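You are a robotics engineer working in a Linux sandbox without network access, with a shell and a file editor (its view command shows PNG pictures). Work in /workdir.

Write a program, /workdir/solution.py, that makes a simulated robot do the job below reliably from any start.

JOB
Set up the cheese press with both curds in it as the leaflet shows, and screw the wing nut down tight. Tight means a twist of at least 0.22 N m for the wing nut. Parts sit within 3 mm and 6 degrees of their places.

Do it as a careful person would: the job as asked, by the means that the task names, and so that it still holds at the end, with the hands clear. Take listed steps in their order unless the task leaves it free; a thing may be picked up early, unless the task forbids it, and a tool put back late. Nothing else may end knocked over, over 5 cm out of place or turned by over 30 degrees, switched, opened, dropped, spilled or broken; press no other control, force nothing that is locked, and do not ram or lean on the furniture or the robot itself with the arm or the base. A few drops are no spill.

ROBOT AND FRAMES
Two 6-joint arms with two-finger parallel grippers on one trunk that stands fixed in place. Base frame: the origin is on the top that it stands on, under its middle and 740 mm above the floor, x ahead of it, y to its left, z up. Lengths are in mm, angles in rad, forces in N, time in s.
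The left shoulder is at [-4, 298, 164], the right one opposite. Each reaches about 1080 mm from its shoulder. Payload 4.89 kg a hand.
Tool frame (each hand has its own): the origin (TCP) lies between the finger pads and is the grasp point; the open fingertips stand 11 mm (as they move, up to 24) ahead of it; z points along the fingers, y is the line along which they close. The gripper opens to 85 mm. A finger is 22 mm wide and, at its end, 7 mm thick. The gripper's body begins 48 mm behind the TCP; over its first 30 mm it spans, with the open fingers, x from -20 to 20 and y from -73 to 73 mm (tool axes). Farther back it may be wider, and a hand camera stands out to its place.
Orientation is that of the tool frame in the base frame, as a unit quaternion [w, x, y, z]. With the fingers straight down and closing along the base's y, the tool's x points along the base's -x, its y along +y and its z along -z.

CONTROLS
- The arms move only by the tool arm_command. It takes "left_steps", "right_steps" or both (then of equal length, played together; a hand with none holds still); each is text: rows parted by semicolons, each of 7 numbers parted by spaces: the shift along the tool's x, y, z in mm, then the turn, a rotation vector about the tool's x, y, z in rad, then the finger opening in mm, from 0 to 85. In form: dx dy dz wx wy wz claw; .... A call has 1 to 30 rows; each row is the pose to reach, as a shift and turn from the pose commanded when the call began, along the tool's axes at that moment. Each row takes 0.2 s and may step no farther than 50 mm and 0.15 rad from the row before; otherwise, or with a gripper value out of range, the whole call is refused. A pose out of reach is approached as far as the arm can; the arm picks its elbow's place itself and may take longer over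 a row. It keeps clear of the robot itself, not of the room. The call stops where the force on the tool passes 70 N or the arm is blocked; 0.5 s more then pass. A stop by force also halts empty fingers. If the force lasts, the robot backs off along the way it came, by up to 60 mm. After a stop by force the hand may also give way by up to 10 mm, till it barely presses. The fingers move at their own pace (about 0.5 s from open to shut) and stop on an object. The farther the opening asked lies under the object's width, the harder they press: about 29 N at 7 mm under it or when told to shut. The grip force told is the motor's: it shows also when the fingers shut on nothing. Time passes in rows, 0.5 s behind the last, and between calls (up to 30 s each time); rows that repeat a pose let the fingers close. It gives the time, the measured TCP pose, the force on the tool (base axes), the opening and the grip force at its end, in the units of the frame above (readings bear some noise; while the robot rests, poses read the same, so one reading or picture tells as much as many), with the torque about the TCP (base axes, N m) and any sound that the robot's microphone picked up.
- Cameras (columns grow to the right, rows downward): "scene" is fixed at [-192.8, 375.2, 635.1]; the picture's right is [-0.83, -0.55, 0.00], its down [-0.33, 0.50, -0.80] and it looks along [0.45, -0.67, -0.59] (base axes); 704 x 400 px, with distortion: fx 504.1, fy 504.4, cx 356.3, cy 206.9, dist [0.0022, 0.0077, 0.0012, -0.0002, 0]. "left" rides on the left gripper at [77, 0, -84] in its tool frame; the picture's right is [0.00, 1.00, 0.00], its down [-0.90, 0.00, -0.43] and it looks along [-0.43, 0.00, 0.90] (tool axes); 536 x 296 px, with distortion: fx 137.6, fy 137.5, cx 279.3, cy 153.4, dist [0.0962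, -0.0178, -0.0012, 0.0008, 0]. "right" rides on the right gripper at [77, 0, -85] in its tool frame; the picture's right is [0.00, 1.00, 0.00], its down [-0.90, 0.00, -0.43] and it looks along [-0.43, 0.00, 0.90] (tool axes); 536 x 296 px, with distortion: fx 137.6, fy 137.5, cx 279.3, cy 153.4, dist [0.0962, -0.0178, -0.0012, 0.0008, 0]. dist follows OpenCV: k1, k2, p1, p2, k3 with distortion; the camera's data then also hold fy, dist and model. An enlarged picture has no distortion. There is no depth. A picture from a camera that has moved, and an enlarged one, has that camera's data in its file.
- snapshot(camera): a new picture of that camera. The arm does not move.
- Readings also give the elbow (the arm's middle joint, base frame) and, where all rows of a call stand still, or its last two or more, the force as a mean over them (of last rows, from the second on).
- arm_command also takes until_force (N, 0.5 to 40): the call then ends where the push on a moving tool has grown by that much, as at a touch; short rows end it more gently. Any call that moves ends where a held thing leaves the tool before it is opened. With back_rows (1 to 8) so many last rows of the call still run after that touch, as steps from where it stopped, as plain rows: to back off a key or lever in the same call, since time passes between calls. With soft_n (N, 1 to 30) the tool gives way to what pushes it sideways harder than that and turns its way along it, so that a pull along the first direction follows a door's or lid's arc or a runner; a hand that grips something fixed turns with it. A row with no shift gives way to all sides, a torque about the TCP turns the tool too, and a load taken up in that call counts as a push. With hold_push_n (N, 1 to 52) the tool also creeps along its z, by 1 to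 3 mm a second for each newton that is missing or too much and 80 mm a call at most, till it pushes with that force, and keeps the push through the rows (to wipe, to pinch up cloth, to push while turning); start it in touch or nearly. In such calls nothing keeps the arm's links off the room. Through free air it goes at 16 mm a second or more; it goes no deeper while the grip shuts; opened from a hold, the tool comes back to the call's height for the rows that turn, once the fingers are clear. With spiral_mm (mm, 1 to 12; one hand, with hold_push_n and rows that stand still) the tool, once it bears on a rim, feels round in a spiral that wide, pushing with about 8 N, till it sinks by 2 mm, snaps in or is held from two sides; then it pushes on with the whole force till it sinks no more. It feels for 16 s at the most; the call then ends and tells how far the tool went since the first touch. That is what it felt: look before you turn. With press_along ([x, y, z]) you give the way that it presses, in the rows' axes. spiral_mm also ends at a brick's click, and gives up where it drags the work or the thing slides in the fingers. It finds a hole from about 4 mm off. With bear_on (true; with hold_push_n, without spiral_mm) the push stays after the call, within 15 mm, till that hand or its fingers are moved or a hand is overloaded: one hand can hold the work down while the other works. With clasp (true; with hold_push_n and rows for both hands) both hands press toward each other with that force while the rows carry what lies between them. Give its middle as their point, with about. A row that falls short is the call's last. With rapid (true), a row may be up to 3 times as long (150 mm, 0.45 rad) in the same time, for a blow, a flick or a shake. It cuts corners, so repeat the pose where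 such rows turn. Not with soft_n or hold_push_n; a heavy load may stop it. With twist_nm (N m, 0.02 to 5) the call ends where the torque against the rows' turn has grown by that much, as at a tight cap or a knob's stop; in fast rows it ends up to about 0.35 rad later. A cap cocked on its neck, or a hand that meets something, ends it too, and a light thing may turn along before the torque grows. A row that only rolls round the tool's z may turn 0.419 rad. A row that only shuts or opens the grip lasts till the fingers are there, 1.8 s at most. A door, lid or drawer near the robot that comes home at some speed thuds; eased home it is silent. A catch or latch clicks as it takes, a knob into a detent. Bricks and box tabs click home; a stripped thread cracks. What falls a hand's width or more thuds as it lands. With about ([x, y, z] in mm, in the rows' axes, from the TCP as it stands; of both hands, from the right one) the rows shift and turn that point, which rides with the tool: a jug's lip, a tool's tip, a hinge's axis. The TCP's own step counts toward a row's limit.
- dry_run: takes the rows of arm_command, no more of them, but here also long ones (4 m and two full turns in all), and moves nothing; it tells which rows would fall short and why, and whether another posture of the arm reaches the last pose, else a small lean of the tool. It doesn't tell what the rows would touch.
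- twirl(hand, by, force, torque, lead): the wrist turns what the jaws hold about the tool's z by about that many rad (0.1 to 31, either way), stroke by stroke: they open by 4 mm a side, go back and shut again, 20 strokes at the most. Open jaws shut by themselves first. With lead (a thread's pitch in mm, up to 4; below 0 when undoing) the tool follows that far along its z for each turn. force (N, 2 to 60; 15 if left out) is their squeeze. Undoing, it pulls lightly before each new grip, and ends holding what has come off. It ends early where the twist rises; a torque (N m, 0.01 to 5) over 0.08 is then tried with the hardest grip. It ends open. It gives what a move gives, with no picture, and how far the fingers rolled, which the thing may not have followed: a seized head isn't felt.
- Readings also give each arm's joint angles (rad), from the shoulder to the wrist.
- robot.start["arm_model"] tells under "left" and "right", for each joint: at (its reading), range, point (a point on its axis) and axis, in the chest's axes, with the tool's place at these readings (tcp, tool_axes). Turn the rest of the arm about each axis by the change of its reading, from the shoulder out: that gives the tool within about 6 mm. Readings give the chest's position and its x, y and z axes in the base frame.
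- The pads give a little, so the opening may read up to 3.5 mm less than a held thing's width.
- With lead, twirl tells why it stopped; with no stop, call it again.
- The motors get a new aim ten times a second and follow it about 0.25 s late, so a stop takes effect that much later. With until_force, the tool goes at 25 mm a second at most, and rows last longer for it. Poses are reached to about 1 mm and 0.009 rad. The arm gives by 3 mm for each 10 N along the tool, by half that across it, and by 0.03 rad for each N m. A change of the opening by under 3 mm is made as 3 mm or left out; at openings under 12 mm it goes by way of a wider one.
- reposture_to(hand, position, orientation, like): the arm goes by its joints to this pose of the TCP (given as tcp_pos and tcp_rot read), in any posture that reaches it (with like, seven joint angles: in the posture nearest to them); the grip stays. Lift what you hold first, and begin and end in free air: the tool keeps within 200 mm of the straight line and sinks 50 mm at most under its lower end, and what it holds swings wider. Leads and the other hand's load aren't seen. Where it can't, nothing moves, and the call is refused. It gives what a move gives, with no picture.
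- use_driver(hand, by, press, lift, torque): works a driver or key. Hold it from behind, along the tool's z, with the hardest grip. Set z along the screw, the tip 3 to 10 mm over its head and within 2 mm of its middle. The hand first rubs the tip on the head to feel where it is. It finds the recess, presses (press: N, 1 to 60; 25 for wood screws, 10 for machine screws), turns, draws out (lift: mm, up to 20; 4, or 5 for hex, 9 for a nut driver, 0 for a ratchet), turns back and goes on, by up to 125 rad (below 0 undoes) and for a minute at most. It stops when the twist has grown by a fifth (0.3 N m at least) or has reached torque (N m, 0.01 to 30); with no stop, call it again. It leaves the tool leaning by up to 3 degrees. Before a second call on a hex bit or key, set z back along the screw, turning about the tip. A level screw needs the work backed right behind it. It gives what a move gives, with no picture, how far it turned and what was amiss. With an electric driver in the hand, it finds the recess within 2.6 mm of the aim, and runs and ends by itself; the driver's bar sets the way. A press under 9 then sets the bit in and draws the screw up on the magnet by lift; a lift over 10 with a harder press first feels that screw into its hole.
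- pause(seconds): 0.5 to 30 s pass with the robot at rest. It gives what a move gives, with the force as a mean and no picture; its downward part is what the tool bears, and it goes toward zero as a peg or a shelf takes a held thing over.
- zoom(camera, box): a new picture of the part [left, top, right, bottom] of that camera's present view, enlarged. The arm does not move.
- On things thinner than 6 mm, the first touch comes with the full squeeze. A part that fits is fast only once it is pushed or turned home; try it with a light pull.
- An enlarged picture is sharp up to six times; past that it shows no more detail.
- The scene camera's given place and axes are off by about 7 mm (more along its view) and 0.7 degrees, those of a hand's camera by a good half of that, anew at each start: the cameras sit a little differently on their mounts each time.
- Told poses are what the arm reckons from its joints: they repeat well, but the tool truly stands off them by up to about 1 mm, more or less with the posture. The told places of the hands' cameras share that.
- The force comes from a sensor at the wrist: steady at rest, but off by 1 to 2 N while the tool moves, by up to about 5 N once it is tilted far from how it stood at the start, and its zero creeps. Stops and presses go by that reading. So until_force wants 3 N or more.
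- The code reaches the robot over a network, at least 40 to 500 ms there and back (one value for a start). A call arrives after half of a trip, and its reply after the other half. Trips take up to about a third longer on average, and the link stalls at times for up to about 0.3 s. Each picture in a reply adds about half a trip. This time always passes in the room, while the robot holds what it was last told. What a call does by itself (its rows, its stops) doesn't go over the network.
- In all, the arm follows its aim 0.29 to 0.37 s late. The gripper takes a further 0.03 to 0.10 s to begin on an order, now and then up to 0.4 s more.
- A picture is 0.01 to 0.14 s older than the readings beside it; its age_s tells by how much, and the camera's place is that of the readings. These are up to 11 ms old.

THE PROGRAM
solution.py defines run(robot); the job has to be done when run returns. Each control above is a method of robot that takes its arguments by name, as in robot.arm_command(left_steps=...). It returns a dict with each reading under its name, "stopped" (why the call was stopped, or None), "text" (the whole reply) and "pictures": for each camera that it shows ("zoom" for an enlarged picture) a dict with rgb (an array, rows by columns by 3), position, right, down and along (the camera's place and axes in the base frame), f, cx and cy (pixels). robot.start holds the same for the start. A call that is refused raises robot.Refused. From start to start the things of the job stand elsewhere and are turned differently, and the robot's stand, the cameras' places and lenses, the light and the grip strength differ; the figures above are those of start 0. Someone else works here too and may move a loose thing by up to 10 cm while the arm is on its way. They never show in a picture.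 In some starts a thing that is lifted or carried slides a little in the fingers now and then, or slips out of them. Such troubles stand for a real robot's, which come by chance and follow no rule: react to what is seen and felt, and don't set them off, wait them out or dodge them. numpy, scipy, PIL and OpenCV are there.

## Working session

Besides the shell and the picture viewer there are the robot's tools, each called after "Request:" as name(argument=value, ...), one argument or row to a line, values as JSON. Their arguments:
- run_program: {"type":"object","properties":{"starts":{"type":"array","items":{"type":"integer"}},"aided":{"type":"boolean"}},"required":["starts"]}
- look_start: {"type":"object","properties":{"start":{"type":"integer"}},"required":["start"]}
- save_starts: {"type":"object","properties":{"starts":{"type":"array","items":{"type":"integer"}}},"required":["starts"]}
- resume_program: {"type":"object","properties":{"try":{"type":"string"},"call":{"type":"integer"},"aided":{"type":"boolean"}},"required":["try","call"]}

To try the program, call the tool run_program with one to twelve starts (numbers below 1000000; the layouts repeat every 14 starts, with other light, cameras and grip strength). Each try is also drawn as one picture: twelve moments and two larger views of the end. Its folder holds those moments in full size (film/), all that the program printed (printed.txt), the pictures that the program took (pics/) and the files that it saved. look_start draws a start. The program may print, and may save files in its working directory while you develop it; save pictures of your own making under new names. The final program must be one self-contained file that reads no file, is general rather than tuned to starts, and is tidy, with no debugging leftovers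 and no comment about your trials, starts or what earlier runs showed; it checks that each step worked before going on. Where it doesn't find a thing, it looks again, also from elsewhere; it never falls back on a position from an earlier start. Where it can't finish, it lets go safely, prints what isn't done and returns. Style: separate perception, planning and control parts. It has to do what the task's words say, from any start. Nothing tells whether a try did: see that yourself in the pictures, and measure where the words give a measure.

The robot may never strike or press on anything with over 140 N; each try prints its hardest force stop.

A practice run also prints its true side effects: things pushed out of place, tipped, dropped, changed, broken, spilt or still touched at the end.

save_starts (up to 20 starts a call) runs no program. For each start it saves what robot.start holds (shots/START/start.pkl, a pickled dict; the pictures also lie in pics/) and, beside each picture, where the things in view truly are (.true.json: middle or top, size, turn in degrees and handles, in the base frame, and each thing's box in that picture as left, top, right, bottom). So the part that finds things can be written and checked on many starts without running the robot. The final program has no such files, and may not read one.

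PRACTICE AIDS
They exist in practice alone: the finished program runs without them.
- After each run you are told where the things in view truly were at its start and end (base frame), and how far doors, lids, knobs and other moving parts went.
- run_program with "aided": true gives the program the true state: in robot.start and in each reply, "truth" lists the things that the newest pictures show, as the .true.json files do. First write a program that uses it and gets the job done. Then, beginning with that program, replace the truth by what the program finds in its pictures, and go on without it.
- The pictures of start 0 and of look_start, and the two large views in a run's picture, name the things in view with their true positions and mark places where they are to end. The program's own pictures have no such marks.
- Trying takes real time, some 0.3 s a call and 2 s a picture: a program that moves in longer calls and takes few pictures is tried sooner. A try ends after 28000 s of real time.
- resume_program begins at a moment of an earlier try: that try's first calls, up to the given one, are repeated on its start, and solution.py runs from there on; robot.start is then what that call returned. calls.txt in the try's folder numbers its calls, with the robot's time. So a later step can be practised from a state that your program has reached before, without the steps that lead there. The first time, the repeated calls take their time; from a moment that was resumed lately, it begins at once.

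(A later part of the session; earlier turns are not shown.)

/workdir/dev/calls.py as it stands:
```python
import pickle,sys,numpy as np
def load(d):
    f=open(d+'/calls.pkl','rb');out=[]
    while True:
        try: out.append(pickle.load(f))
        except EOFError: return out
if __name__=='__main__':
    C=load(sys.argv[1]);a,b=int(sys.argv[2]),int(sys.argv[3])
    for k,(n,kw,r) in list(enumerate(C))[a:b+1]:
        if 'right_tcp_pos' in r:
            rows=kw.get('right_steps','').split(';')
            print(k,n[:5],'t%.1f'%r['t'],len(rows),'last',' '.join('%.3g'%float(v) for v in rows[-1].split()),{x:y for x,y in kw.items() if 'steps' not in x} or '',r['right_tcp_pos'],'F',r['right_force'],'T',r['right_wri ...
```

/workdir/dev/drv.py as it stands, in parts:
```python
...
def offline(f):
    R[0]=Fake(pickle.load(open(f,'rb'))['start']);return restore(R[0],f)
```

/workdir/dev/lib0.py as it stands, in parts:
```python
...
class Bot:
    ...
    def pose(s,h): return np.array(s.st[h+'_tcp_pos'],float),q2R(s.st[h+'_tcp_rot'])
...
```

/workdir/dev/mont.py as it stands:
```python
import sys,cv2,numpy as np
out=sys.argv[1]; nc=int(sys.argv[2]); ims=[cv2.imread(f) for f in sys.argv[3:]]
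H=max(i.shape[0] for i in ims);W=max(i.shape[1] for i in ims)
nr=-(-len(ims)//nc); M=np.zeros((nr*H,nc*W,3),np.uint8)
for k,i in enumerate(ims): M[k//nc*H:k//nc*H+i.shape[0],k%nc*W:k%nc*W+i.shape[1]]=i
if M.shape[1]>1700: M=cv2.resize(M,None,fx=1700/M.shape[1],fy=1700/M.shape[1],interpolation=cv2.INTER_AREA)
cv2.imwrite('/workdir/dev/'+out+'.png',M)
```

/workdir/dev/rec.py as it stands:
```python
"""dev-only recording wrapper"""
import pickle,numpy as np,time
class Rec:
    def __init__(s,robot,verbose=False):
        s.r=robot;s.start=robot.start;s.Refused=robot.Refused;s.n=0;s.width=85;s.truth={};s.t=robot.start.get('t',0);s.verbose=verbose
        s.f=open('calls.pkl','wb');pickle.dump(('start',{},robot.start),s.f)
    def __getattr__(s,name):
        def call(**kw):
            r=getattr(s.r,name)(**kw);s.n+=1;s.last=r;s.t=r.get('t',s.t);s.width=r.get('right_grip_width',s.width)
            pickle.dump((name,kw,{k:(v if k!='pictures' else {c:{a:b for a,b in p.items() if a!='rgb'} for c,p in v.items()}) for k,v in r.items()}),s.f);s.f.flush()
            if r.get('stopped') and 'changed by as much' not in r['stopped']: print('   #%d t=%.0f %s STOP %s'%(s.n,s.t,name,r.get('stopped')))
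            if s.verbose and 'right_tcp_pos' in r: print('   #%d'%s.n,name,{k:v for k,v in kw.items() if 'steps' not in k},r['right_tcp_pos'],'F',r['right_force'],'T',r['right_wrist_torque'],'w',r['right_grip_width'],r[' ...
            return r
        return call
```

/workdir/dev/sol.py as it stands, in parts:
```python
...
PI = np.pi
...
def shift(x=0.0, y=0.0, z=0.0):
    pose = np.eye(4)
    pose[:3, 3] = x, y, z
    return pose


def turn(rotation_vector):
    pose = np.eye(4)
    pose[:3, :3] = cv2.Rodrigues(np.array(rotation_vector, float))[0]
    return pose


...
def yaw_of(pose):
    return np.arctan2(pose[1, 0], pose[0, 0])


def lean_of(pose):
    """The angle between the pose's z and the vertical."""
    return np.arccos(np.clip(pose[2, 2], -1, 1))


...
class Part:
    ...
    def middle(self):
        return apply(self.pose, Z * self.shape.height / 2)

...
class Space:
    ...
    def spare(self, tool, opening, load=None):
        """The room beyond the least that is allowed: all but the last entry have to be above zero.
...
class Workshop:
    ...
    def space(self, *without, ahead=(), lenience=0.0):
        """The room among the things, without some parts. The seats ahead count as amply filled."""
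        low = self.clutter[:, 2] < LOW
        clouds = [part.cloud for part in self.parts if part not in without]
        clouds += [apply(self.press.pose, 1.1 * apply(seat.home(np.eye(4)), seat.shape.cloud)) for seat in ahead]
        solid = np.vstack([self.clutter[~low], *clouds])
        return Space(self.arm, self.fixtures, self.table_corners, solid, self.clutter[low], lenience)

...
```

View /workdir/runs/038_start85/film.png

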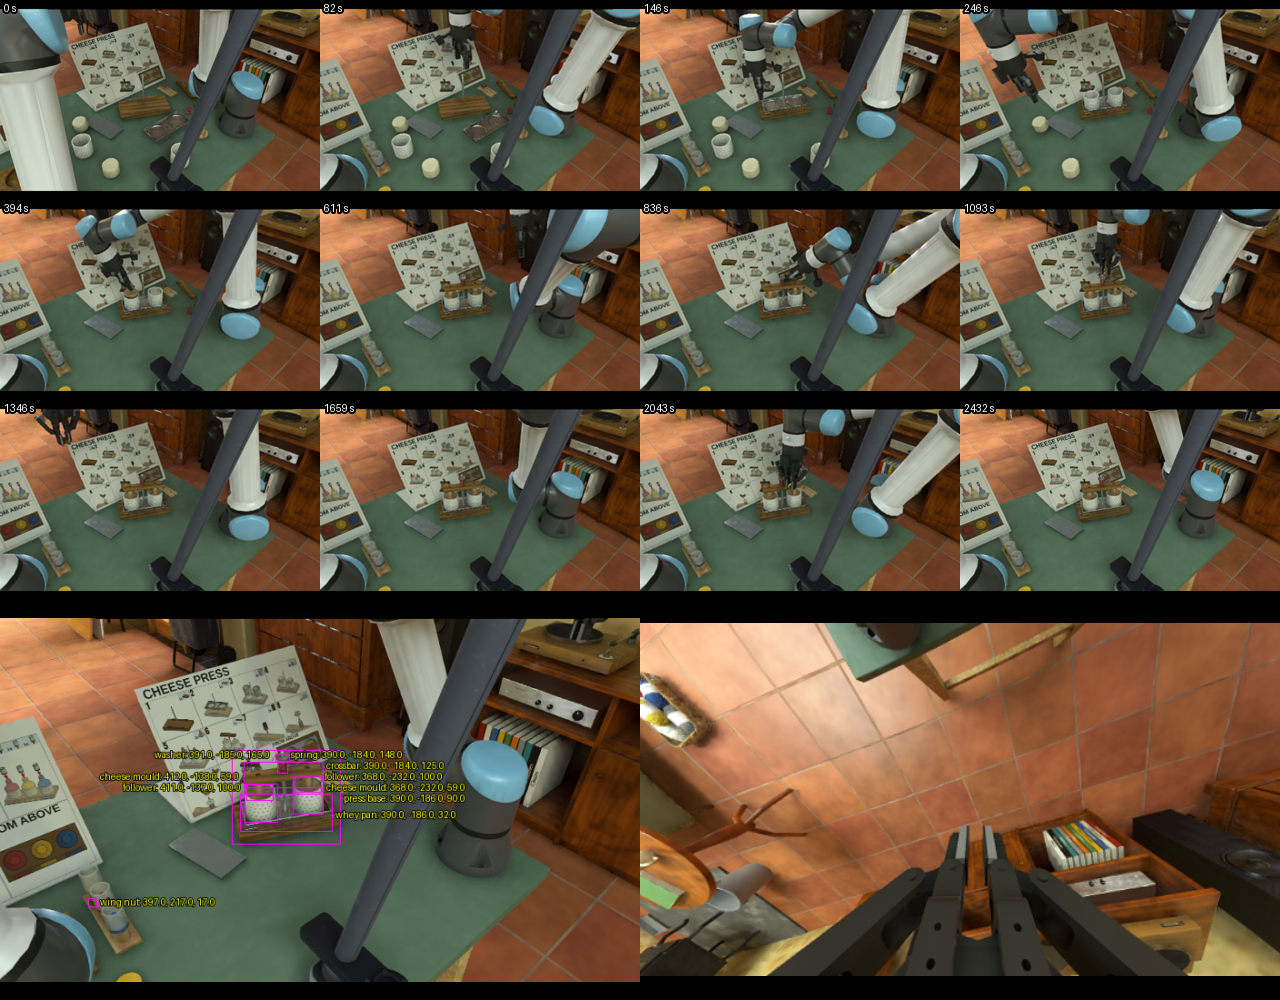

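```bash
cd /workdir/runs/038_start85; ls v33* v34* v37* v41[0-9]* | grep jpg; awk -F'[#\\]]' '$2>=318 && $2<=330' log.txt | cut -c1-220; cd ../../dev; python3 mont.py out 2 ../runs/038_start85/v337_load_nut.jpg ../runs/038_start85/v340_load_nut.jpg ../runs/038_start85/v376_load_nut.jpg ../runs/038_start85/v414_load_nut.jpg; python3 calls.py ../runs/038_start85 330 341
```

```text
v335_load_nut.jpg
v337_load_nut.jpg
v340_load_nut.jpg
v373_refit_rod.jpg
v376_load_nut.jpg
v411_refit_rod.jpg
v414_load_nut.jpg
[#318] lowered False [ 0.34  0.15 -0.04] [-0.1  0.2  0.7]
[#324] refit washer 2 [-0.19  0.82 -0.54] -0.00 0.14 0.83
[#324] confirm [-0.2   0.81 -0.54] True
[#324] built washer
[#324] grasp wing nut Hold(width=18, opening=36, point=(0, 0, 6), bite=3.3, cost=0.0, aside=0.0, heading=0.0) 14.32 2.16 False
[#329] refit wing nut 2 [ 0.91 -0.24 -0.37] -0.34 0.00 0.71
330 arm_c t618.0 4 last 0.944 0.22 10.2 0.00139 -2e-05 0.00615 36  [253.0, -377.6, 60.6] F [-0.5, 0.3, 0.2] T [0.0, -0.11, 0.0] w 36.0 0.1 
331 arm_c t620.6 10 last -0.719 0.0872 32.1 -0.00087 0.00033 0.00012 36 {'until_force': 4.0} [245.0, -376.9, 29.9] F [-0.6, 0.3, 0.0] T [-0.02, -0.12, 0.01] w 36.0 0.0 
332 arm_c t622.9 15 last 2.72 0 10.7 0 0 0 36 {'until_force': 3} [244.5, -376.8, 25.1] F [-0.9, 0.5, 0.8] T [-0.07, -0.19, 0.02] w 36.0 0.0 stopped in row 9 (
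333 arm_c t624.1 3 last -0.503 0 -1.97 0 0 0 36  [244.5, -376.7, 27.0] F [0.3, 0.3, -0.1] T [-0.01, 0.02, 0.0] w 36.0 0.0 
334 arm_c t625.6 2 last 0 0 0 0 0 0 10  [244.5, -376.6, 27.0] F [0.0, 0.1, 0.2] T [0.01, 0.01, -0.02] w 18.0 21.2 
336 arm_c t627.4 5 last -3.9 0.011 -15.2 -0.00088 -0.00012 0.00012 10  [244.7, -376.8, 43.1] F [-0.3, 0.7, -0.5] T [-0.08, -0.07, -0.01] w 18.0 21.5 
338 arm_c t632.5 20 last -22.6 -179 8.99 -0.289 -0.00421 -1.13 10  [242.9, -195.9, 39.6] F [0.2, 0.3, -0.1] T [-0.05, -0.01, 0.01] w 17.5 20.5 
341 arm_c t638.8 7 last -6.24 -0.051 -24.2 0 0 0 10  [243.0, -196.0, 64.0] F [0.3, 0.3, -0.8] T [-0.07, 0.02, -0.03] w 17.5 21.1 
```

View /workdir/dev/out.png

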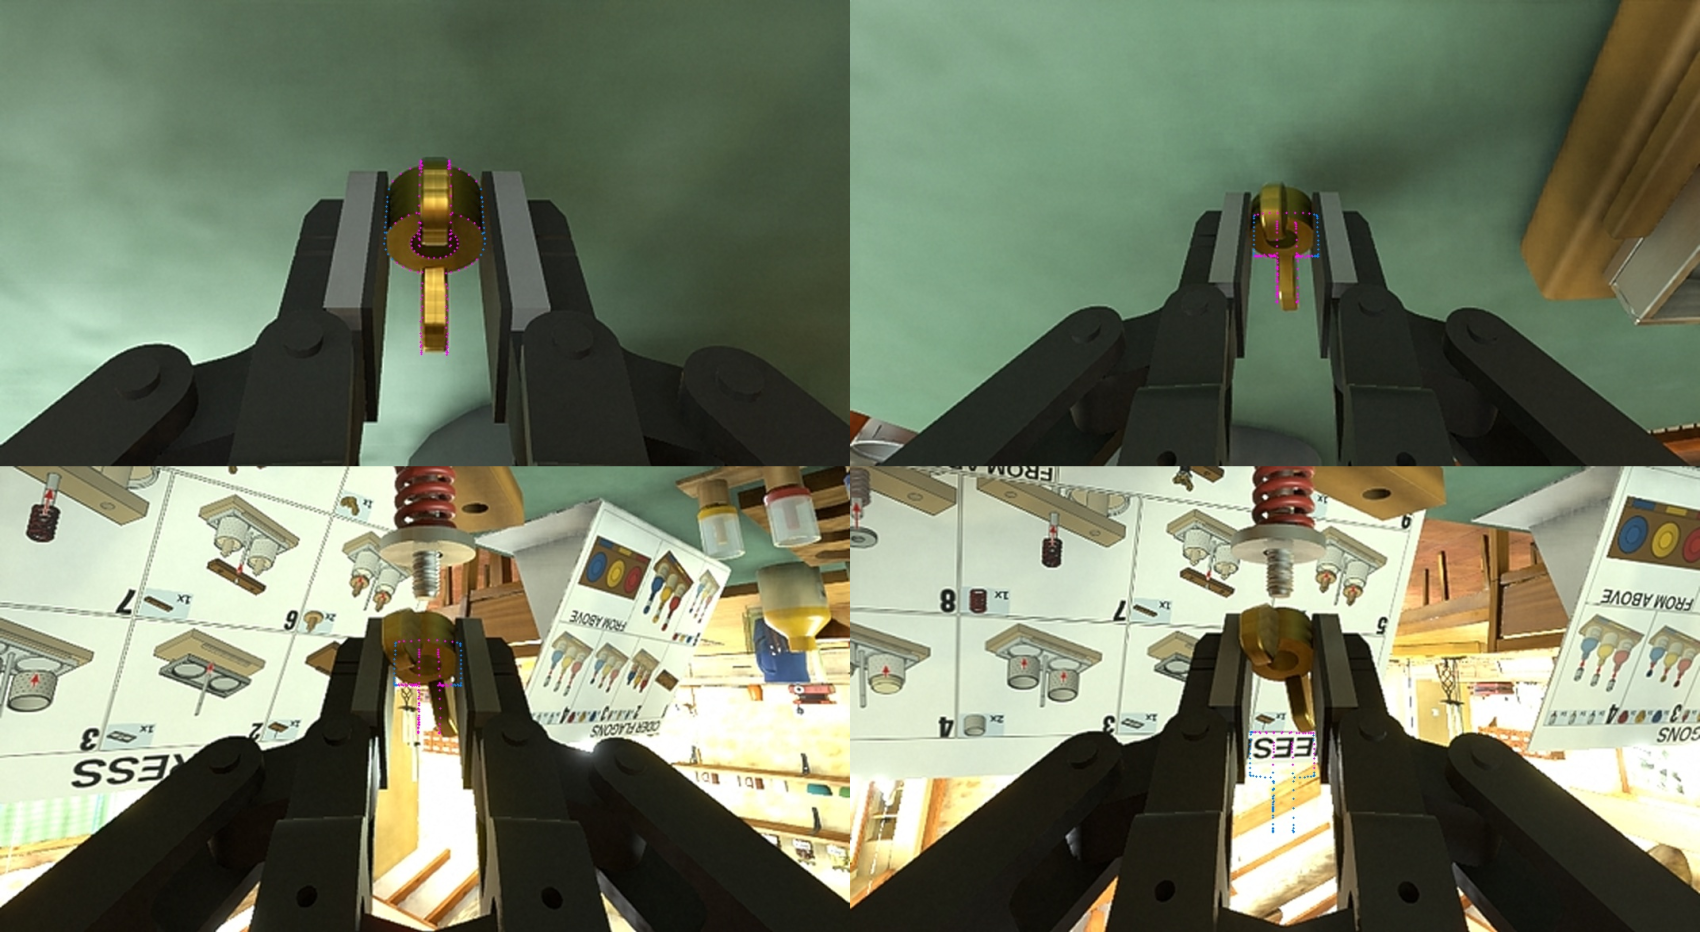

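```bash
cd /workdir/runs; awk -F'[#\\]]' '$2>=418 && $2<=482' 038_start87/log.txt | cut -c1-220 | grep -v "stock\|find"; cd ../dev; python3 calls.py ../runs/038_start87 424 438
```

```text
[#420] refit washer 2 [ 0.1  -0.13 -0.62] 0.00 0.47 0.76
[#420] confirm [ 0.11 -0.15 -0.62] True
[#420] built washer
[#420] grasp wing nut Hold(width=18, opening=36, point=(0, 0, 9), bite=2, cost=1, aside=0.0, heading=0.0) 14.32 3.48 False
[#426] refit wing nut 2 [ 0.24 -0.62 -0.72] 0.25 0.00 0.69
[#431] held [0.88 0.27 0.41] [-0.04 -0.08  0.14] 0.58
[#431] load wing nut [0.79 0.28 0.57] [-0.04 -0.08  0.14] -0.19 0.58 0.61
[#433] held [ 0.08  0.04 -0.04] [-0.02 -0.03  0.09] 0.61
[#433] load wing nut [ 0.08  0.04 -0.04] [-0.02 -0.03  0.09] -0.19 0.61 0.61
[#433] aside [ 200.  -180.     2.5] 0.00
[#436] trouble
[#469] refit rod 2 [ 0.11 -0.78 -0.49] 0.00 0.00 0.50
[#472] slid [-1.92 -0.56 -7.3 ] [ 0.03 -6.46  0.01] 0.27
[#472] load wing nut [-0.75 -0.57 -6.93] [ 0.03 -6.46  0.01] -0.19 0.27 0.28
[#474] lowered False [ 0.29  0.47 -2.  ] [ 1.6 -0.1  1.7]
[#480] refit wing nut 2 [-1.99  6.22 -1.22] 41.15 1.26 0.17
[#480] trouble
424 arm_c t1002.1 25 last 35.1 -31.2 7.74 0.0041 0.00058 -3.14 36  [395.3, -309.9, 145.7] F [0.7, -0.3, 0.0] T [0.01, 0.08, 0.0] w 36.3 0.0 
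425 arm_c t1009.1 30 last -15.6 43.7 77.3 0.00313 -0.00044 -3.14 36  [432.4, -268.9, 74.9] F [0.4, -0.2, 0.6] T [0.01, 0.08, 0.02] w 36.3 0.1 
427 arm_c t1011.8 4 last 0.229 0.584 10.1 0.00138 0.00013 -0.00397 36  [435.1, -269.4, 64.9] F [0.6, 0.2, 0.4] T [-0.05, 0.09, 0.01] w 36.3 0.0 
428 arm_c t1014.9 10 last -0.00345 -0.00194 35 0.00036 0.00022 -0.00061 36 {'until_force': 4.0} [443.6, -270.0, 31.3] F [0.8, 0.5, 0.3] T [-0.1, 0.12, -0.01] w 36.3 0.0 
429 arm_c t1016.5 2 last 0 0 0 0 0 0 10  [443.6, -269.9, 31.2] F [0.4, 0.5, 0.6] T [-0.08, 0.07, -0.01] w 17.9 13.6 
432 arm_c t1020.3 5 last 3.96 0 -15.5 0 0 0 10  [444.1, -269.9, 47.3] F [0.6, 0.1, -0.7] T [-0.03, 0.08, -0.03] w 17.9 13.9 
434 arm_c t1028.2 30 last -224 -73.6 -102 -0.761 -0.00184 2.98 10  [207.5, -181.9, 94.5] F [4.7, -6.9, 9.1] T [0.56, 0.53, -0.1] w 17.9 14.1 
435 arm_c t1029.8 4 last -11.4 -0.0557 44.7 0 0 0 10  [213.5, -181.7, 68.9] F [4.2, -4.2, 0.8] T [0.23, 0.65, 0.18] w 17.9 14.2 stopped in row 4 (
436 arm_c t1031.8 5 last 11.5 4.22 -34.8 0.0909 -0.0274 -0.0535 10  [211.7, -180.6, 105.1] F [5.4, -0.9, -2.1] T [-0.02, 0.57, -0.2] w 16.8 20.8 
437 arm_c t1034.2 7 last 5.95 0.46 -24.3 0 0 0 10  [211.4, -180.8, 130.3] F [3.4, -2.4, -1.6] T [0.1, 0.43, -0.07] w 16.8 20.5 
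438 arm_c t1040.6 26 last 74.3 -520 -249 -0.306 -0.0988 2.66 10  [223.2, -703.8, 382.6] F [2.0, 0.3, -1.0] T [-0.06, 0.3, -0.01] w 16.8 20.9 
```

View /workdir/runs/038_start87/film.png

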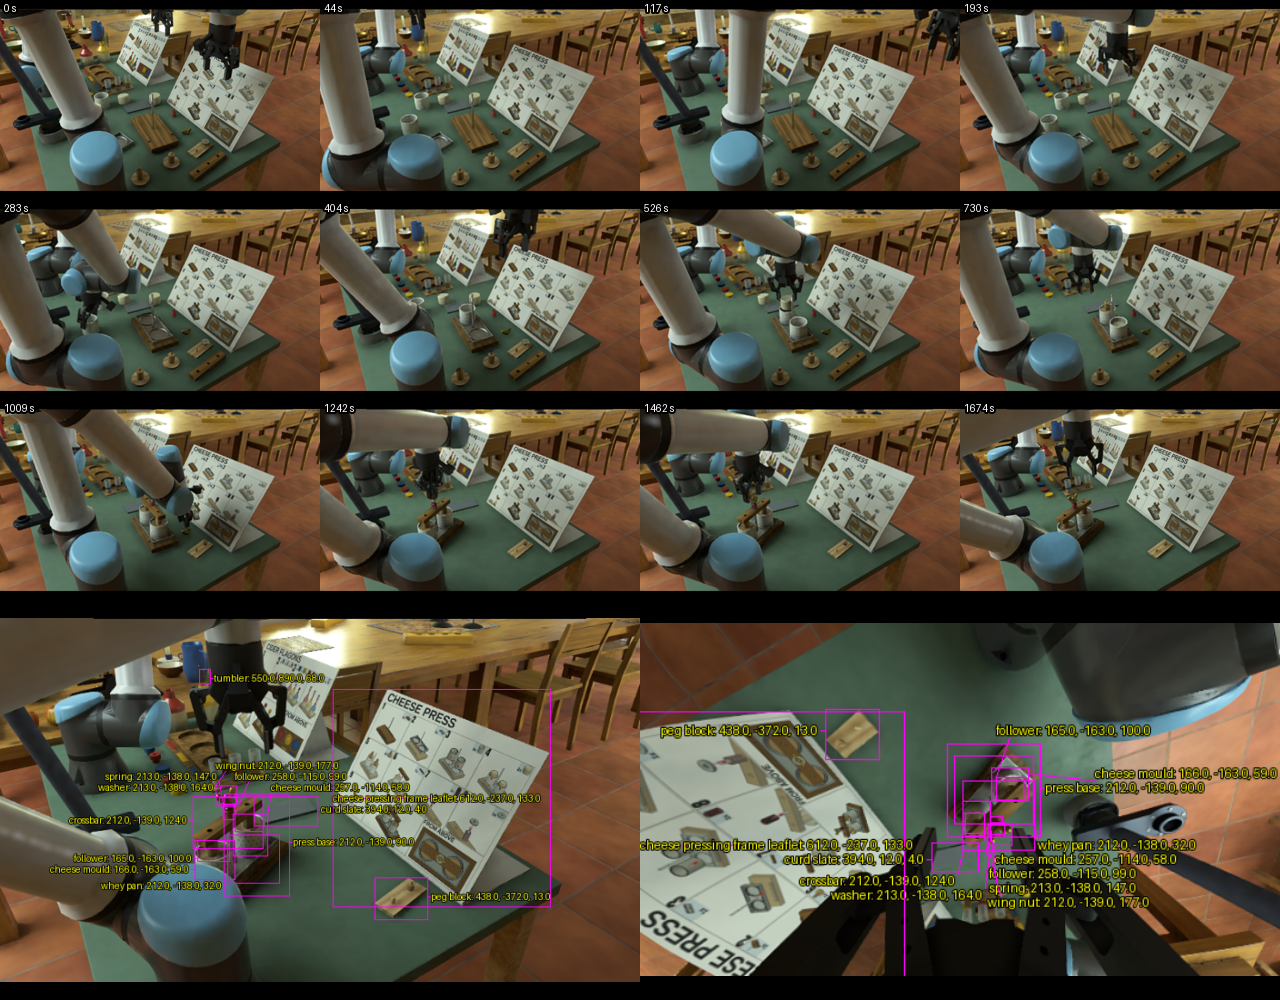

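```bash
cd /workdir/dev; ls ../runs/038_start87/state*; grep "stock" ../runs/038_start87/log.txt | cut -c1-700; cat > v5.py <<'EOF'
from drv import *
from calls import load
import glob
d='../runs/038_start87'
C=load(d)
def P(r):
    w,x,y,z=r['right_tcp_rot'];return shift(*r['right_tcp_pos'])@turn(Rotation.from_quat([x,y,z,w]).as_rotvec())
w=offline(glob.glob(d+'/state_436_trouble.pkl')[0])
print(w.press.pose[:3,3],np.degrees(yaw_of(w.press.pose)),[(p.shape.name,p.middle.round()) for p in w.parts])
sp=w.space()
p0=P(C[432][2]);print('start',sp.spare(p0,17.9,w.load).round(1))
for k in (434,435):
  p0=P(C[k-1 if k==435 else 432][2])
  for row in C[k][1]['right_steps'].split(';'):
    v=np.array(row.split(),float);T=p0@shift(*v[:3])@turn(v[3:6])
    print(k,T[:3,3].round(),'tilt %.0f yaw %.0f'%(np.degrees(PI-lean_of(T)),np.degrees(yaw_of(T))),sp.spare(T,17.9,w.load).round(1))
EOF
python3 v5.py
```

```text
../runs/038_start87/state_031_stock.pkl
../runs/038_start87/state_035_trouble.pkl
../runs/038_start87/state_064_stock.pkl
../runs/038_start87/state_076_mount.pkl
../runs/038_start87/state_103_built.pkl
../runs/038_start87/state_129_built.pkl
../runs/038_start87/state_138_trouble.pkl
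../runs/038_start87/state_168_stock.pkl
../runs/038_start87/state_192_built.pkl
../runs/038_start87/state_234_built.pkl
../runs/038_start87/state_285_built.pkl
../runs/038_start87/state_311_built.pkl
../runs/038_start87/state_341_built.pkl
../runs/038_start87/state_369_built.pkl
../runs/038_start87/state_395_built.pkl
../runs/038_start87/state_420_built.pkl
../runs/038_start87/state_436_trouble.pkl
../runs/038_start87/state_465_stock.pkl
../runs/038_start87/state_480_trouble.pkl
../runs/038_start87/state_510_stock.pkl
../runs/038_start87/state_539_built.pkl
[#31] stock [('press base', [340.0, -194.0, 90.0], 0), ('slate', [393.0, 14.0, 4.0], 0), ('peg block', [438.0, -371.0, 5.0], 0), ('whey pan', [143.0, -193.0, 8.0], 0), ('cheese mould', [132.0, -46.0, 31.0], 0), ('cheese mould', [239.0, 107.0, 31.0], 0), ('curd', [462.0, -4.0, 28.0], 0), ('curd', [338.0, 81.0, 25.0], 9), ('follower', [185.0, -377.0, 27.0], 0), ('follower', [306.0, -372.0, 27.0], 0), ('crossbar', [403.0, -450.0, 8.0], 0), ('spring', [478.0, -141.0, 15.0], 0), ('washer', [463.0, -366.0, 22.0], 0), ('wing nut', [449.0, -270.0, 11.0], 0)] []
[#64] stock [('press base', [340.0, -194.0, 90.0], 0), ('slate', [393.0, 14.0, 4.0], 0), ('peg block', [437.0, -371.0, 5.0], 0), ('whey pan', [143.0, -193.0, 8.0], 0), ('cheese mould', [132.0, -46.0, 31.0], 0), ('cheese mould', [238.0, 108.0, 31.0], 0), ('curd', [462.0, -4.0, 28.0], 0), ('curd', [338.0, 82.0, 25.0], 9), ('follower', [185.0, -377.0, 27.0], 0), ('follower', [306.0, -372.0, 27.0], 0), ('crossbar', [403.0, -450.0, 8.0], 0), ('spring', [478.0, -141.0, 15.0], 0), ('washer', [463.0, -366.0, 22.0], 0), ('wing nut', [449.0, -270.0, 11.0], 0)] []
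[#168] stock [('press base', [340.0, -194.0, 90.0], 0), ('whey pan', [339.0, -193.0, 31.0], 0), ('cheese mould', [345.0, -141.0, 59.0], 0), ('slate', [393.0, 14.0, 4.0], 0), ('peg block', [437.0, -371.0, 5.0], 0), ('cheese mould', [203.0, 70.0, 31.0], 0), ('curd', [338.0, 82.0, 25.0], 9), ('curd', [462.0, -4.0, 29.0], 0), ('follower', [185.0, -377.0, 27.0], 0), ('follower', [306.0, -372.0, 27.0], 0), ('crossbar', [403.0, -450.0, 8.0], 0), ('spring', [478.0, -141.0, 16.0], 0), ('washer', [463.0, -366.0, 22.0], 0), ('wing nut', [449.0, -270.0, 11.0], 0)] []
[#465] stock [('press base', [212.0, -138.0, 90.0], 0), ('whey pan', [212.0, -137.0, 32.0], 0), ('cheese mould', [256.0, -112.0, 59.0], 0), ('cheese mould', [166.0, -164.0, 59.0], 0), ('curd', [258.0, -112.0, 52.0], 0), ('curd', [167.0, -164.0, 52.0], 0), ('follower', [257.0, -111.0, 100.0], 0), ('follower', [165.0, -164.0, 100.0], 0), ('crossbar', [213.0, -137.0, 125.0], 0), ('spring', [212.0, -138.0, 148.0], 0), ('washer', [212.0, -138.0, 165.0], 0), ('slate', [393.0, 14.0, 4.0], 0), ('peg block', [437.0, -371.0, 5.0], 0)] []
[#510] stock [('press base', [212.0, -137.0, 90.0], 0), ('whey pan', [212.0, -136.0, 32.0], 0), ('cheese mould', [256.0, -111.0, 59.0], 0), ('cheese mould', [165.0, -164.0, 59.0], 0), ('curd', [257.0, -112.0, 52.0], 0), ('curd', [167.0, -164.0, 52.0], 0), ('follower', [257.0, -111.0, 100.0], 0), ('follower', [165.0, -164.0, 100.0], 0), ('crossbar', [212.0, -137.0, 125.0], 0), ('spring', [212.0, -138.0, 148.0], 0), ('washer', [212.0, -138.0, 165.0], 0), ('slate', [393.0, 14.0, 4.0], 0), ('peg block', [437.0, -371.0, 5.0], 0), ('wing nut', [240.0, -242.0, 11.0], 0)] []
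[ 339.99 -194.87    0.  ] 83.66970997255086 [('press base', array([ 340., -195.,   90.])), ('whey pan', array([ 339., -194.,   32.])), ('cheese mould', array([ 345., -144.,   59.])), ('cheese mould', array([ 334., -248.,   59.])), ('curd', array([ 346., -143.,   52.])), ('curd', array([ 335., -247.,   52.])), ('follower', array([ 344., -143.,  100.])), ('follower', array([ 334., -248.,  100.])), ('crossbar', array([ 340., -194.,  125.])), ('spring', array([ 340., -195.,  148.])), ('washer', array([ 340., -195.,  165.])), ('slate', array([393.,  14.,   4.])), ('peg block', array([ 437., -371.,    5.]))]
start [-100. -100. -100. -100. -100. -100. -100. -100.]
434 [ 444. -270.   62.] tilt 14 yaw -4 [-100. -100. -100. -100. -100. -100. -100. -100.]
434 [ 444. -270.   92.] tilt 14 yaw -4 [-100. -100. -100. -100. -100. -100. -100. -100.]
434 [ 444. -270.  106.] tilt 14 yaw -4 [-100. -100. -100. -100. -100. -100. -100. -100.]
434 [ 440. -267.  106.] tilt 14 yaw -7 [ 29.2  25.5  78.8  73.5 119.3 173.2  30.   30. ]
434 [ 432. -260.  105.] tilt 13 yaw -14 [ 29.2  21.4  77.6  68.4 119.1 173.   30.   30. ]
434 [ 424. -254.  104.] tilt 11 yaw -22 [ 29.2  12.1  76.6  63.6 118.9 172.8  30.   30. ]
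434 [ 415. -248.  104.] tilt 10 yaw -29 [ 29.2   7.4  75.9  58.9 118.7 172.7  30.   30. ]
434 [ 407. -243.  103.] tilt 9 yaw -36 [ 22.4   4.4  75.3  54.6 118.4 172.7  27.   30. ]
434 [ 398. -237.  103.] tilt 8 yaw -43 [ 11.3  -5.7  74.9  50.6 118.2 172.6  21.5  30. ]
434 [ 389. -232.  102.] tilt 7 yaw -50 [  1.8  -7.9  74.7  47.  118.  172.6  17.7  30. ]
434 [ 380. -227.  102.] tilt 6 yaw -56 [ -3.6 -11.9  74.6  43.8 117.9 172.7  10.2  30. ]
434 [ 370. -223.  101.] tilt 5 yaw -63 [ -4.2 -12.5  74.7  41.1 117.7 172.8   4.1  30. ]
434 [ 361. -218.  101.] tilt 4 yaw -70 [ -4.2  -9.9  74.7  38.9 117.5 172.9  -0.8  30. ]
434 [ 352. -214.  101.] tilt 3 yaw -77 [ -4.2 -15.8  74.6  37.3 117.4 173.1  -2.1  30. ]
434 [ 342. -210.  101.] tilt 2 yaw -85 [ -4.3 -18.7  74.8  36.3 117.2 173.3  -1.7  30. ]
434 [ 332. -206.  101.] tilt 2 yaw -92 [ -1.7 -18.8  75.   36.  117.1 173.6  -1.3  30. ]
434 [ 323. -203.  101.] tilt 2 yaw -99 [ -3.8 -19.3  74.7  36.2 117.  173.9  -0.5  30. ]
434 [ 313. -200.  101.] tilt 3 yaw -106 [  0.5 -20.2  74.6  37.1 116.9 174.2   4.7  30. ]
434 [ 303. -197.  101.] tilt 4 yaw -113 [  1.2 -20.8  74.6  38.6 116.7 174.6  17.   30. ]
434 [ 293. -194.  101.] tilt 5 yaw -120 [  7.6 -16.7  74.7  40.3 114.9 175.   22.3  30. ]
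434 [ 283. -192.  102.] tilt 6 yaw -127 [ 17.4  -9.3  74.6  42.6 103.6 175.4  28.5  30. ]
434 [ 273. -189.  102.] tilt 7 yaw -134 [ 28.1  -5.7  74.7  45.5  94.3 171.5  30.   30. ]
434 [ 263. -187.  103.] tilt 8 yaw -141 [ 29.2   2.9  74.9  48.8  86.9 162.4  30.   30. ]
434 [ 253. -186.  103.] tilt 9 yaw -148 [ 29.2   7.7  75.3  52.6  81.7 154.5  30.   30. ]
434 [ 242. -184.  104.] tilt 11 yaw -155 [ 29.2  10.3  75.9  56.7  78.4 147.8  30.   30. ]
434 [ 232. -183.  105.] tilt 12 yaw -162 [ 29.2  14.4  76.7  61.2  73.3 142.2  30.   30. ]
434 [ 222. -182.  105.] tilt 13 yaw -169 [ 29.2  21.9  77.8  66.   68.8 137.8  30.   30. ]
434 [ 212. -182.  106.] tilt 14 yaw -176 [ 29.2  25.5  79.   71.1  66.4 134.3  30.   30. ]
434 [ 207. -181.  107.] tilt 14 yaw -180 [ 29.2  25.5  79.7  73.7  66.2 133.   30.   30. ]
434 [ 207. -181.   91.] tilt 14 yaw -180 [ 29.2  25.5  64.3  63.5  62.3 130.6  30.   30. ]
435 [ 207. -181.   64.] tilt 15 yaw -180 [ 29.2  25.5  36.4  44.3  56.2 131.1  30.   30. ]
435 [ 207. -181.   48.] tilt 15 yaw -180 [ 29.2  25.5  21.1  36.2  56.8 130.6  16.1  30. ]
435 [ 207. -181.   48.] tilt 15 yaw -180 [ 29.2  25.5  21.1  36.2  56.8 130.6  16.1  30. ]
435 [ 207. -181.   48.] tilt 15 yaw -180 [ 29.2  25.5  21.1  36.2  56.8 130.6  16.1  30. ]
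```

```bash
cd /workdir/runs; awk -F'[#\\]]' '$2>=425' 038_start88/log.txt | cut -c1-200 | grep -v "stock\|find [ps]\|t=" | head -90; cd ../dev; python3 calls.py ../runs/038_start88 471 475
```

```text
[#429] refit washer 2 [ 0.24 -0.44 -1.15] -0.00 0.21 0.70
[#429] confirm [ 0.24 -0.44 -1.15] True
[#429] built washer
[#434] refit wing nut 2 [-0.29 -0.54 -1.03] -0.18 0.00 0.71
[#438] held [-0.33 -0.05 -0.12] [0.05 0.34 0.  ] 0.61
[#438] load wing nut [-0.3  -0.06 -0.21] [0.05 0.34 0.  ] 0.15 0.61 0.61
[#440] held [-0.19  0.02  0.14] [ 0.03  0.02 -0.05] 0.62
[#440] load wing nut [-0.19  0.01  0.14] [ 0.03  0.02 -0.05] 0.15 0.62 0.63
[#440] aside [ 240.  -200.     2.5] 0.00
[#442] trouble
[#471] find wing nut 0.44@[179, -460, 8] 0.28@[180, -461, 9] 0.25@[183, -459, 14] 0.22@[449, -425, 11]
[#471] aside PUSH wing nut 8.00 5 37.24 [ 178.89 -459.72    7.63] [ 217.78 -401.52    7.63]
[#474] trouble
[#503] find wing nut 0.44@[179, -459, 8] 0.27@[180, -461, 9] 0.26@[183, -456, 17] 0.20@[449, -442, 11]
[#503] aside PUSH wing nut 8.00 5 37.24 [ 178.71 -459.45    7.63] [ 217.6  -401.24    7.63]
[#506] trouble
[#535] find wing nut 0.45@[179, -460, 8] 0.28@[178, -459, 9] 0.26@[183, -456, 17] 0.22@[448, -424, 13]
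[#535] aside PUSH wing nut 8.00 5 37.24 [ 178.72 -459.56    7.63] [ 217.61 -401.36    7.63]
[#538] trouble
[#567] find wing nut 0.42@[179, -460, 8] 0.28@[179, -460, 9] 0.25@[183, -458, 14] 0.21@[442, -375, 11]
[#567] aside PUSH wing nut 8.00 5 37.24 [ 178.92 -459.6     7.63] [ 217.81 -401.4     7.63]
[#572] refit wing nut 2 [ 0.02 -0.79 -0.86] -1.38 122.67 0.58
[#576] pushed [-28.42 -43.8   -0.48] [ 0.3 -1.7  1.3]
[#577] aside PUSH wing nut 8.00 5 37.24 [ 217.72 -401.92    7.63] [ 263.92 -421.06    7.63]
[#582] refit wing nut 2 [-1.07 -0.13  0.07] -14.62 121.26 0.01
[#582] trouble
[#612] find wing nut 0.40@[186, -443, 8] 0.39@[186, -443, 8] 0.34@[186, -444, 9] 0.33@[186, -444, 8]
[#612] aside PUSH wing nut 8.00 5 37.24 [ 185.61 -443.31    7.63] [ 213.39 -401.73    7.63]
[#617] refit wing nut 2 [ 0.84 -1.04 -1.09] -2.18 121.84 0.58
[#621] pushed [-0.05 -0.32 -0.08] [-0.2 -0.8  0.8]
[#622] aside PUSH wing nut 8.00 5 37.24 [ 213.92 -402.66    7.63] [ 252.81 -344.46    7.63]
[#627] refit wing nut 2 [-3.39  2.36 -4.78] -0.54 88.89 0.22
[#627] trouble
[#657] find wing nut 0.43@[205, -402, 9] 0.42@[205, -402, 9] 0.42@[205, -402, 9] 0.42@[205, -402, 9]
[#657] aside PUSH wing nut 8.00 5 37.24 [ 205.09 -401.86    9.08] [ 226.31 -380.64    9.08]
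[#661] refit wing nut 2 [ 0.51 -0.31 -1.41] -0.23 90.47 0.55
[#665] pushed [-0.06  0.72  0.07] [-0.8 -1.  -2.1]
[#666] aside PUSH wing nut 8.00 5 37.24 [ 226.72 -380.96    9.08] [ 261.16 -297.81    9.08]
[#671] refit wing nut 2 [ 8.44 -6.2  -1.77] -11.86 90.63 0.58
[#671] aside PUSH wing nut 8.00 5 37.24 [ 232.86 -387.13    8.98] [ 254.32 -279.25    8.98]
[#675] refit wing nut 2 [ 0.16 -0.   -1.98] -0.33 90.32 0.67
[#679] pushed [ -8.25 -43.69   4.57] [-1.1 -0.7 -1.8]
[#680] aside PUSH wing nut 28 2 14.32 [ 254.43 -279.24    8.98] [ 253.75 -285.09    7.63]
[#684] refit wing nut 2 [-0.69 -1.93  4.03] -0.57 121.34 0.01
[#684] trouble
[#714] find wing nut 0.42@[242, -335, 9] 0.42@[242, -335, 9] 0.39@[243, -335, 9] 0.39@[243, -335, 9]
[#714] aside PUSH wing nut 28 2 25.78 [ 242.08 -334.61    9.  ] [ 239.96 -340.09    7.63]
[#718] refit wing nut 2 [ 0.01  0.09 -0.9 ] 1.33 94.39 0.59
[#718] aside PUSH wing nut 28 2 25.78 [ 242.19 -334.54    8.97] [ 240.13 -340.03    7.63]
[#722] refit wing nut 2 [-0.18  0.07 -1.19] 0.07 94.19 0.58
[#726] pushed [0.78 1.24 4.1 ] [-1.  -0.4 -0.9]
[#727] aside PUSH wing nut 8.00 5 14.32 [ 239.97 -339.97    7.63] [ 210.71 -192.86    7.63]
[#731] refit wing nut 2 [-1.26  2.64 -1.37] 0.17 122.75 0.57
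[#737] pushed [0.3  0.05 0.63] [ 0.5 -0.4  0.2]
[#742] refit wing nut 2 [-0.    2.89 -5.63] 1.86 90.03 0.56
[#742] aside PUSH wing nut 28 2 14.32 [ 209.35 -188.84    9.5 ] [ 207.57 -194.45    7.63]
[#746] refit wing nut 2 [-0.07 -0.14 -1.69] -1.21 89.55 0.53
[#750] pushed [0.91 1.32 4.31] [-0.5  0.  -0.3]
[#755] refit wing nut 2 [-2.04  2.29 -0.93] 1.10 121.35 0.57
[#758] skim -0.52 [-0.4  0.2  0.2]
[#761] held [0.29 0.38 0.76] [ 0.33 -0.1  -0.01] 0.55
[#761] load wing nut [0.55 0.36 0.47] [ 0.33 -0.1  -0.01] 0.32 0.55 0.56
[#763] held [-0.25 -0.05  0.19] [ 0.11 -0.1   0.  ] 0.57
[#763] load wing nut [-0.24 -0.07  0.18] [ 0.11 -0.1   0.  ] 0.32 0.57 0.58
[#763] aside [257.92 -70.93  16.1 ] 120.91
[#765] held [ 0.07 -0.06 -0.14] [-0.21 -0.15  0.  ] 0.57
[#765] load wing nut [ 0.04 -0.09 -0.12] [-0.21 -0.15  0.  ] 0.32 0.57 0.55
[#774] refit wing nut 2 [ 0.28  0.24 -1.22] -1.49 122.77 0.60
[#777] skim 0.42 [ 0.2 -0.1  2.4]
[#780] held [0.43 0.77 0.71] [0.04 0.03 0.04] 0.59
[#780] load wing nut [0.61 0.78 0.48] [0.04 0.03 0.04] 0.29 0.59 0.59
[#782] held [-0.28  0.05  0.46] [ 0.28  0.07 -0.03] 0.64
[#782] load wing nut [-0.29  0.06  0.51] [ 0.28  0.07 -0.03] 0.29 0.64 0.65
[#782] aside [234.6  -63.25   7.62] 35.52
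[#784] held [-0.31 -0.01  0.4 ] [-0.27  0.11 -0.04] 0.59
[#784] load wing nut [-0.3   0.01  0.35] [-0.27  0.11 -0.04] 0.29 0.59 0.60
[#792] refit wing nut 2 [-5.39 -3.45 -0.68] 0.90 0.00 0.72
[#796] held [0.46 0.49 0.18] [-0.01 -0.1  -0.12] 0.72
[#796] load wing nut [0.39 0.5  0.29] [-0.01 -0.1  -0.12] -0.14 0.72 0.72
[#798] held [-0.14  0.03  0.05] [ 0.04 -0.33  0.08] 0.75
[#798] load wing nut [-0.08  0.02  0.05] [ 0.04 -0.33  0.08] -0.14 0.75 0.75
[#802] refit rod 2 [ 3.1   0.09 -0.47] 0.00 0.00 0.10
[#802] trouble
[#802] aside [360.  -80.    2.5] 0.00
[#804] held [-0.09  0.09  0.14] [-0.03 -0.19  0.03] 0.67
[#804] load wing nut [-0.06  0.1   0.14] [-0.03 -0.19  0.03] -0.14 0.67 0.69
472 arm_c t947.2 24 last 189 -261 142 0.904 0.0785 2.88 8  [229.8, -427.4, 237.7] F [0.4, -1.5, 0.1] T [0.16, 0.0, -0.07] w 9.7 0.1 
473 arm_c t949.0 8 last 44.9 10.7 96 0.03 -0.0379 0.188 8  [213.1, -421.9, 173.1] F [-1.0, -1.4, 0.8] T [0.11, -0.21, -0.14] w 9.7 0.1 
474 arm_c t950.8 5 last -34.6 0.373 -45.2 0.00037 0.00108 0.00217 8  [212.3, -422.1, 230.3] F [0.4, -1.6, -0.7] T [0.2, 0.07, -0.1] w 9.7 0.0 
475 arm_c t952.9 7 last -15.1 0 -19.9 0 0 0 8  [212.3, -422.2, 255.5] F [0.2, -0.5, -0.2] T [0.04, 0.02, 0.0] w 9.7 0.0 
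```

```bash
cd /workdir/runs; awk -F'[#\\]]' '$2>=43 && $2<=154' 038_start92/log.txt | cut -c1-200 | grep -v "stock\|t=" | head -50; cd ../dev; python3 calls.py ../runs/038_start92 48 56;  python3 calls.py ../runs/038_start92 100 106
```

```text
[#43] refit rod 1 [-1.03  0.25 -0.48] 0.00 0.00 0.72
[#43] mount [1.82 0.24 0.65] [-8.54 -4.53  4.29] 0.68 6 [ 402.04 -208.79  179.64] [ 402.42 -208.64    0.28]
[#47] refit whey pan 2 [-0.14  0.09 -0.08] 0.22 0.00 0.67
[#51] held [-0.22  0.63  1.4 ] [ 0.87 -0.59  0.02] 0.68
[#51] load whey pan [0.27 0.87 0.43] [ 0.87 -0.59  0.02] 1.11 0.68 0.68
[#53] slid [0.81 3.04 6.39] [ 8.14 -0.12 -0.02] 0.59
[#53] load whey pan [0.83 1.91 6.49] [ 8.14 -0.12 -0.02] 1.11 0.59 0.54
[#54] trouble
[#83] find press 0.59@[402, -209, 90] 0.59@[402, -209, 90] 0.35@[405, -234, 90] 0.32@[398, -168, 90]
[#83] find slate 0.61@[404, -21, 4] 0.33@[372, -20, 4]
[#83] find peg block 0.63@[414, -364, 5]
[#83] find whey pan 0.58@[145, -163, 8] 0.02@[401, -225, 19]
[#83] find cheese mould 0.73@[248, -12, 31] 0.73@[103, 35, 31] 0.26@[249, -12, 32]
[#83] find curd 0.69@[363, 97, 21] 0.66@[275, 106, 21] 0.29@[361, 92, 30]
[#83] find follower 0.55@[259, -353, 27] 0.52@[169, -305, 27] 0.31@[163, -312, 20] 0.23@[256, -362, 18]
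[#83] find crossbar 0.70@[392, -449, 8]
[#83] find spring 0.70@[450, -57, 22]
[#83] find washer 0.57@[440, -365, 22]
[#83] find wing nut 0.43@[195, -476, 11] 0.20@[194, -480, 8] 0.18@[409, 321, 11] 0.18@[195, -481, 9]
[#87] refit whey pan 2 [-0.45  0.07 -0.32] 0.25 0.00 0.67
[#91] held [0.32 0.5  0.  ] [0.45 0.61 0.02] 0.68
[#91] load whey pan [0.15 0.36 0.2 ] [0.45 0.61 0.02] -0.22 0.68 0.67
[#93] slid [0.2  1.86 5.42] [ 5.81 -1.37  0.05] 0.61
[#93] load whey pan [0.39 1.05 5.47] [ 5.81 -1.37  0.05] -0.22 0.61 0.60
[#97] refit rod 2 [-0.56 -0.28 -0.71] 0.00 0.00 0.74
[#98] refit press base 1 [ 0.11  0.9  -0.87] 0.08 0.00 0.74
[#100] slid [-0.98  3.97 11.49] [ 8.    0.5  -0.14] 0.58
[#100] load whey pan [-1.05  2.87 11.69] [ 8.    0.5  -0.14] -0.22 0.58 0.58
[#104] trouble
[#134] find press 0.02@[402, -209, 91] 0.02@[402, -209, 91] 0.01@[405, -233, 91] 0.01@[398, -168, 90]
[#154] find press 0.01@[402, -209, 90] 0.01@[402, -209, 90] 0.01@[405, -233, 90] 0.01@[399, -179, 90]
[#154] trouble
48 arm_c t129.0 4 last 0.238 0.253 9.94 -0.00044 6e-05 -0.00351 16  [173.4, -144.6, 70.4] F [-1.1, 0.7, 0.1] T [-0.11, -0.17, -0.02] w 15.5 0.1 
49 arm_c t132.0 10 last -0.00941 -0.00176 35 -0.00044 -0 -0.00054 16 {'until_force': 4.0} [173.9, -144.7, 35.7] F [0.0, -0.2, 0.2] T [0.04, 0.02, 0.0] w 15.5 0.0 
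50 arm_c t133.6 2 last 0 0 0 0 0 0 0  [173.9, -144.7, 35.7] F [-0.4, -0.2, 0.2] T [0.02, 0.02, 0.01] w 2.8 15.8 
52 arm_c t136.2 5 last 0 0 -16 0 0 0 0  [173.5, -144.8, 51.8] F [-0.1, 0.0, -1.7] T [0.03, -0.06, 0.0] w 3.2 15.8 
54 arm_c t139.6 26 last -238 84.7 -179 0.121 -0.14 -1.85 0  [173.5, -144.8, 224.3] F [0.4, 0.3, -0.7] T [-0.02, 0.06, -0.03] w 0.0 16.2 stopped in row 6 (
55 arm_c t142.0 7 last -0.0498 0.00455 -25 0 0 0 0  [173.6, -144.7, 249.1] F [-0.1, 0.4, -0.9] T [-0.05, 0.01, -0.02] w 0.0 16.5 
56 arm_c t147.5 22 last -152 -543 -130 -6e-05 0.00215 2.44 0  [225.0, -705.7, 379.3] F [0.2, 0.9, 0.0] T [-0.12, 0.05, -0.03] w 0.0 16.0 
101 arm_c t251.9 5 last 1.37 3.82 1.54 0.139 -0.00928 7e-05 0  [352.3, -185.1, 226.2] F [-0.3, 0.4, -2.1] T [-0.02, 0.03, -0.03] w 4.1 16.3 
102 arm_c t255.3 12 last -0.0169 2.73 10.6 -0.0004 0.0004 -0.00049 0 {'until_force': 4.0} [352.6, -184.8, 215.4] F [0.6, 0.6, -1.3] T [-0.08, 0.0, 0.0] w 3.6 16.3 
103 arm_c t262.1 29 last -0.287 34 133 0 0 0 0 {'until_force': 4.0} [352.7, -184.9, 79.0] F [0.7, -0.5, -1.8] T [0.06, -0.14, 0.06] w 3.2 15.9 
104 arm_c t264.6 16 last -0.0314 3.72 14.5 0 0 0 0 {'until_force': 3} [352.6, -185.1, 69.9] F [-0.4, 0.4, -0.5] T [-0.06, -0.07, -0.04] w 0.0 15.9 stopped in row 9 (
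105 arm_c t267.0 7 last 0.0293 -6.28 -24.2 0 0 0 0  [352.4, -185.1, 95.1] F [-0.3, 0.3, -0.2] T [-0.05, -0.03, -0.04] w 0.0 16.4 
106 arm_c t274.3 30 last 425 -16.4 -245 0.0958 0.366 3.07 0  [353.7, -612.5, 336.9] F [-0.2, -0.1, 0.1] T [0.02, -0.02, -0.03] w 0.0 16.4 
```

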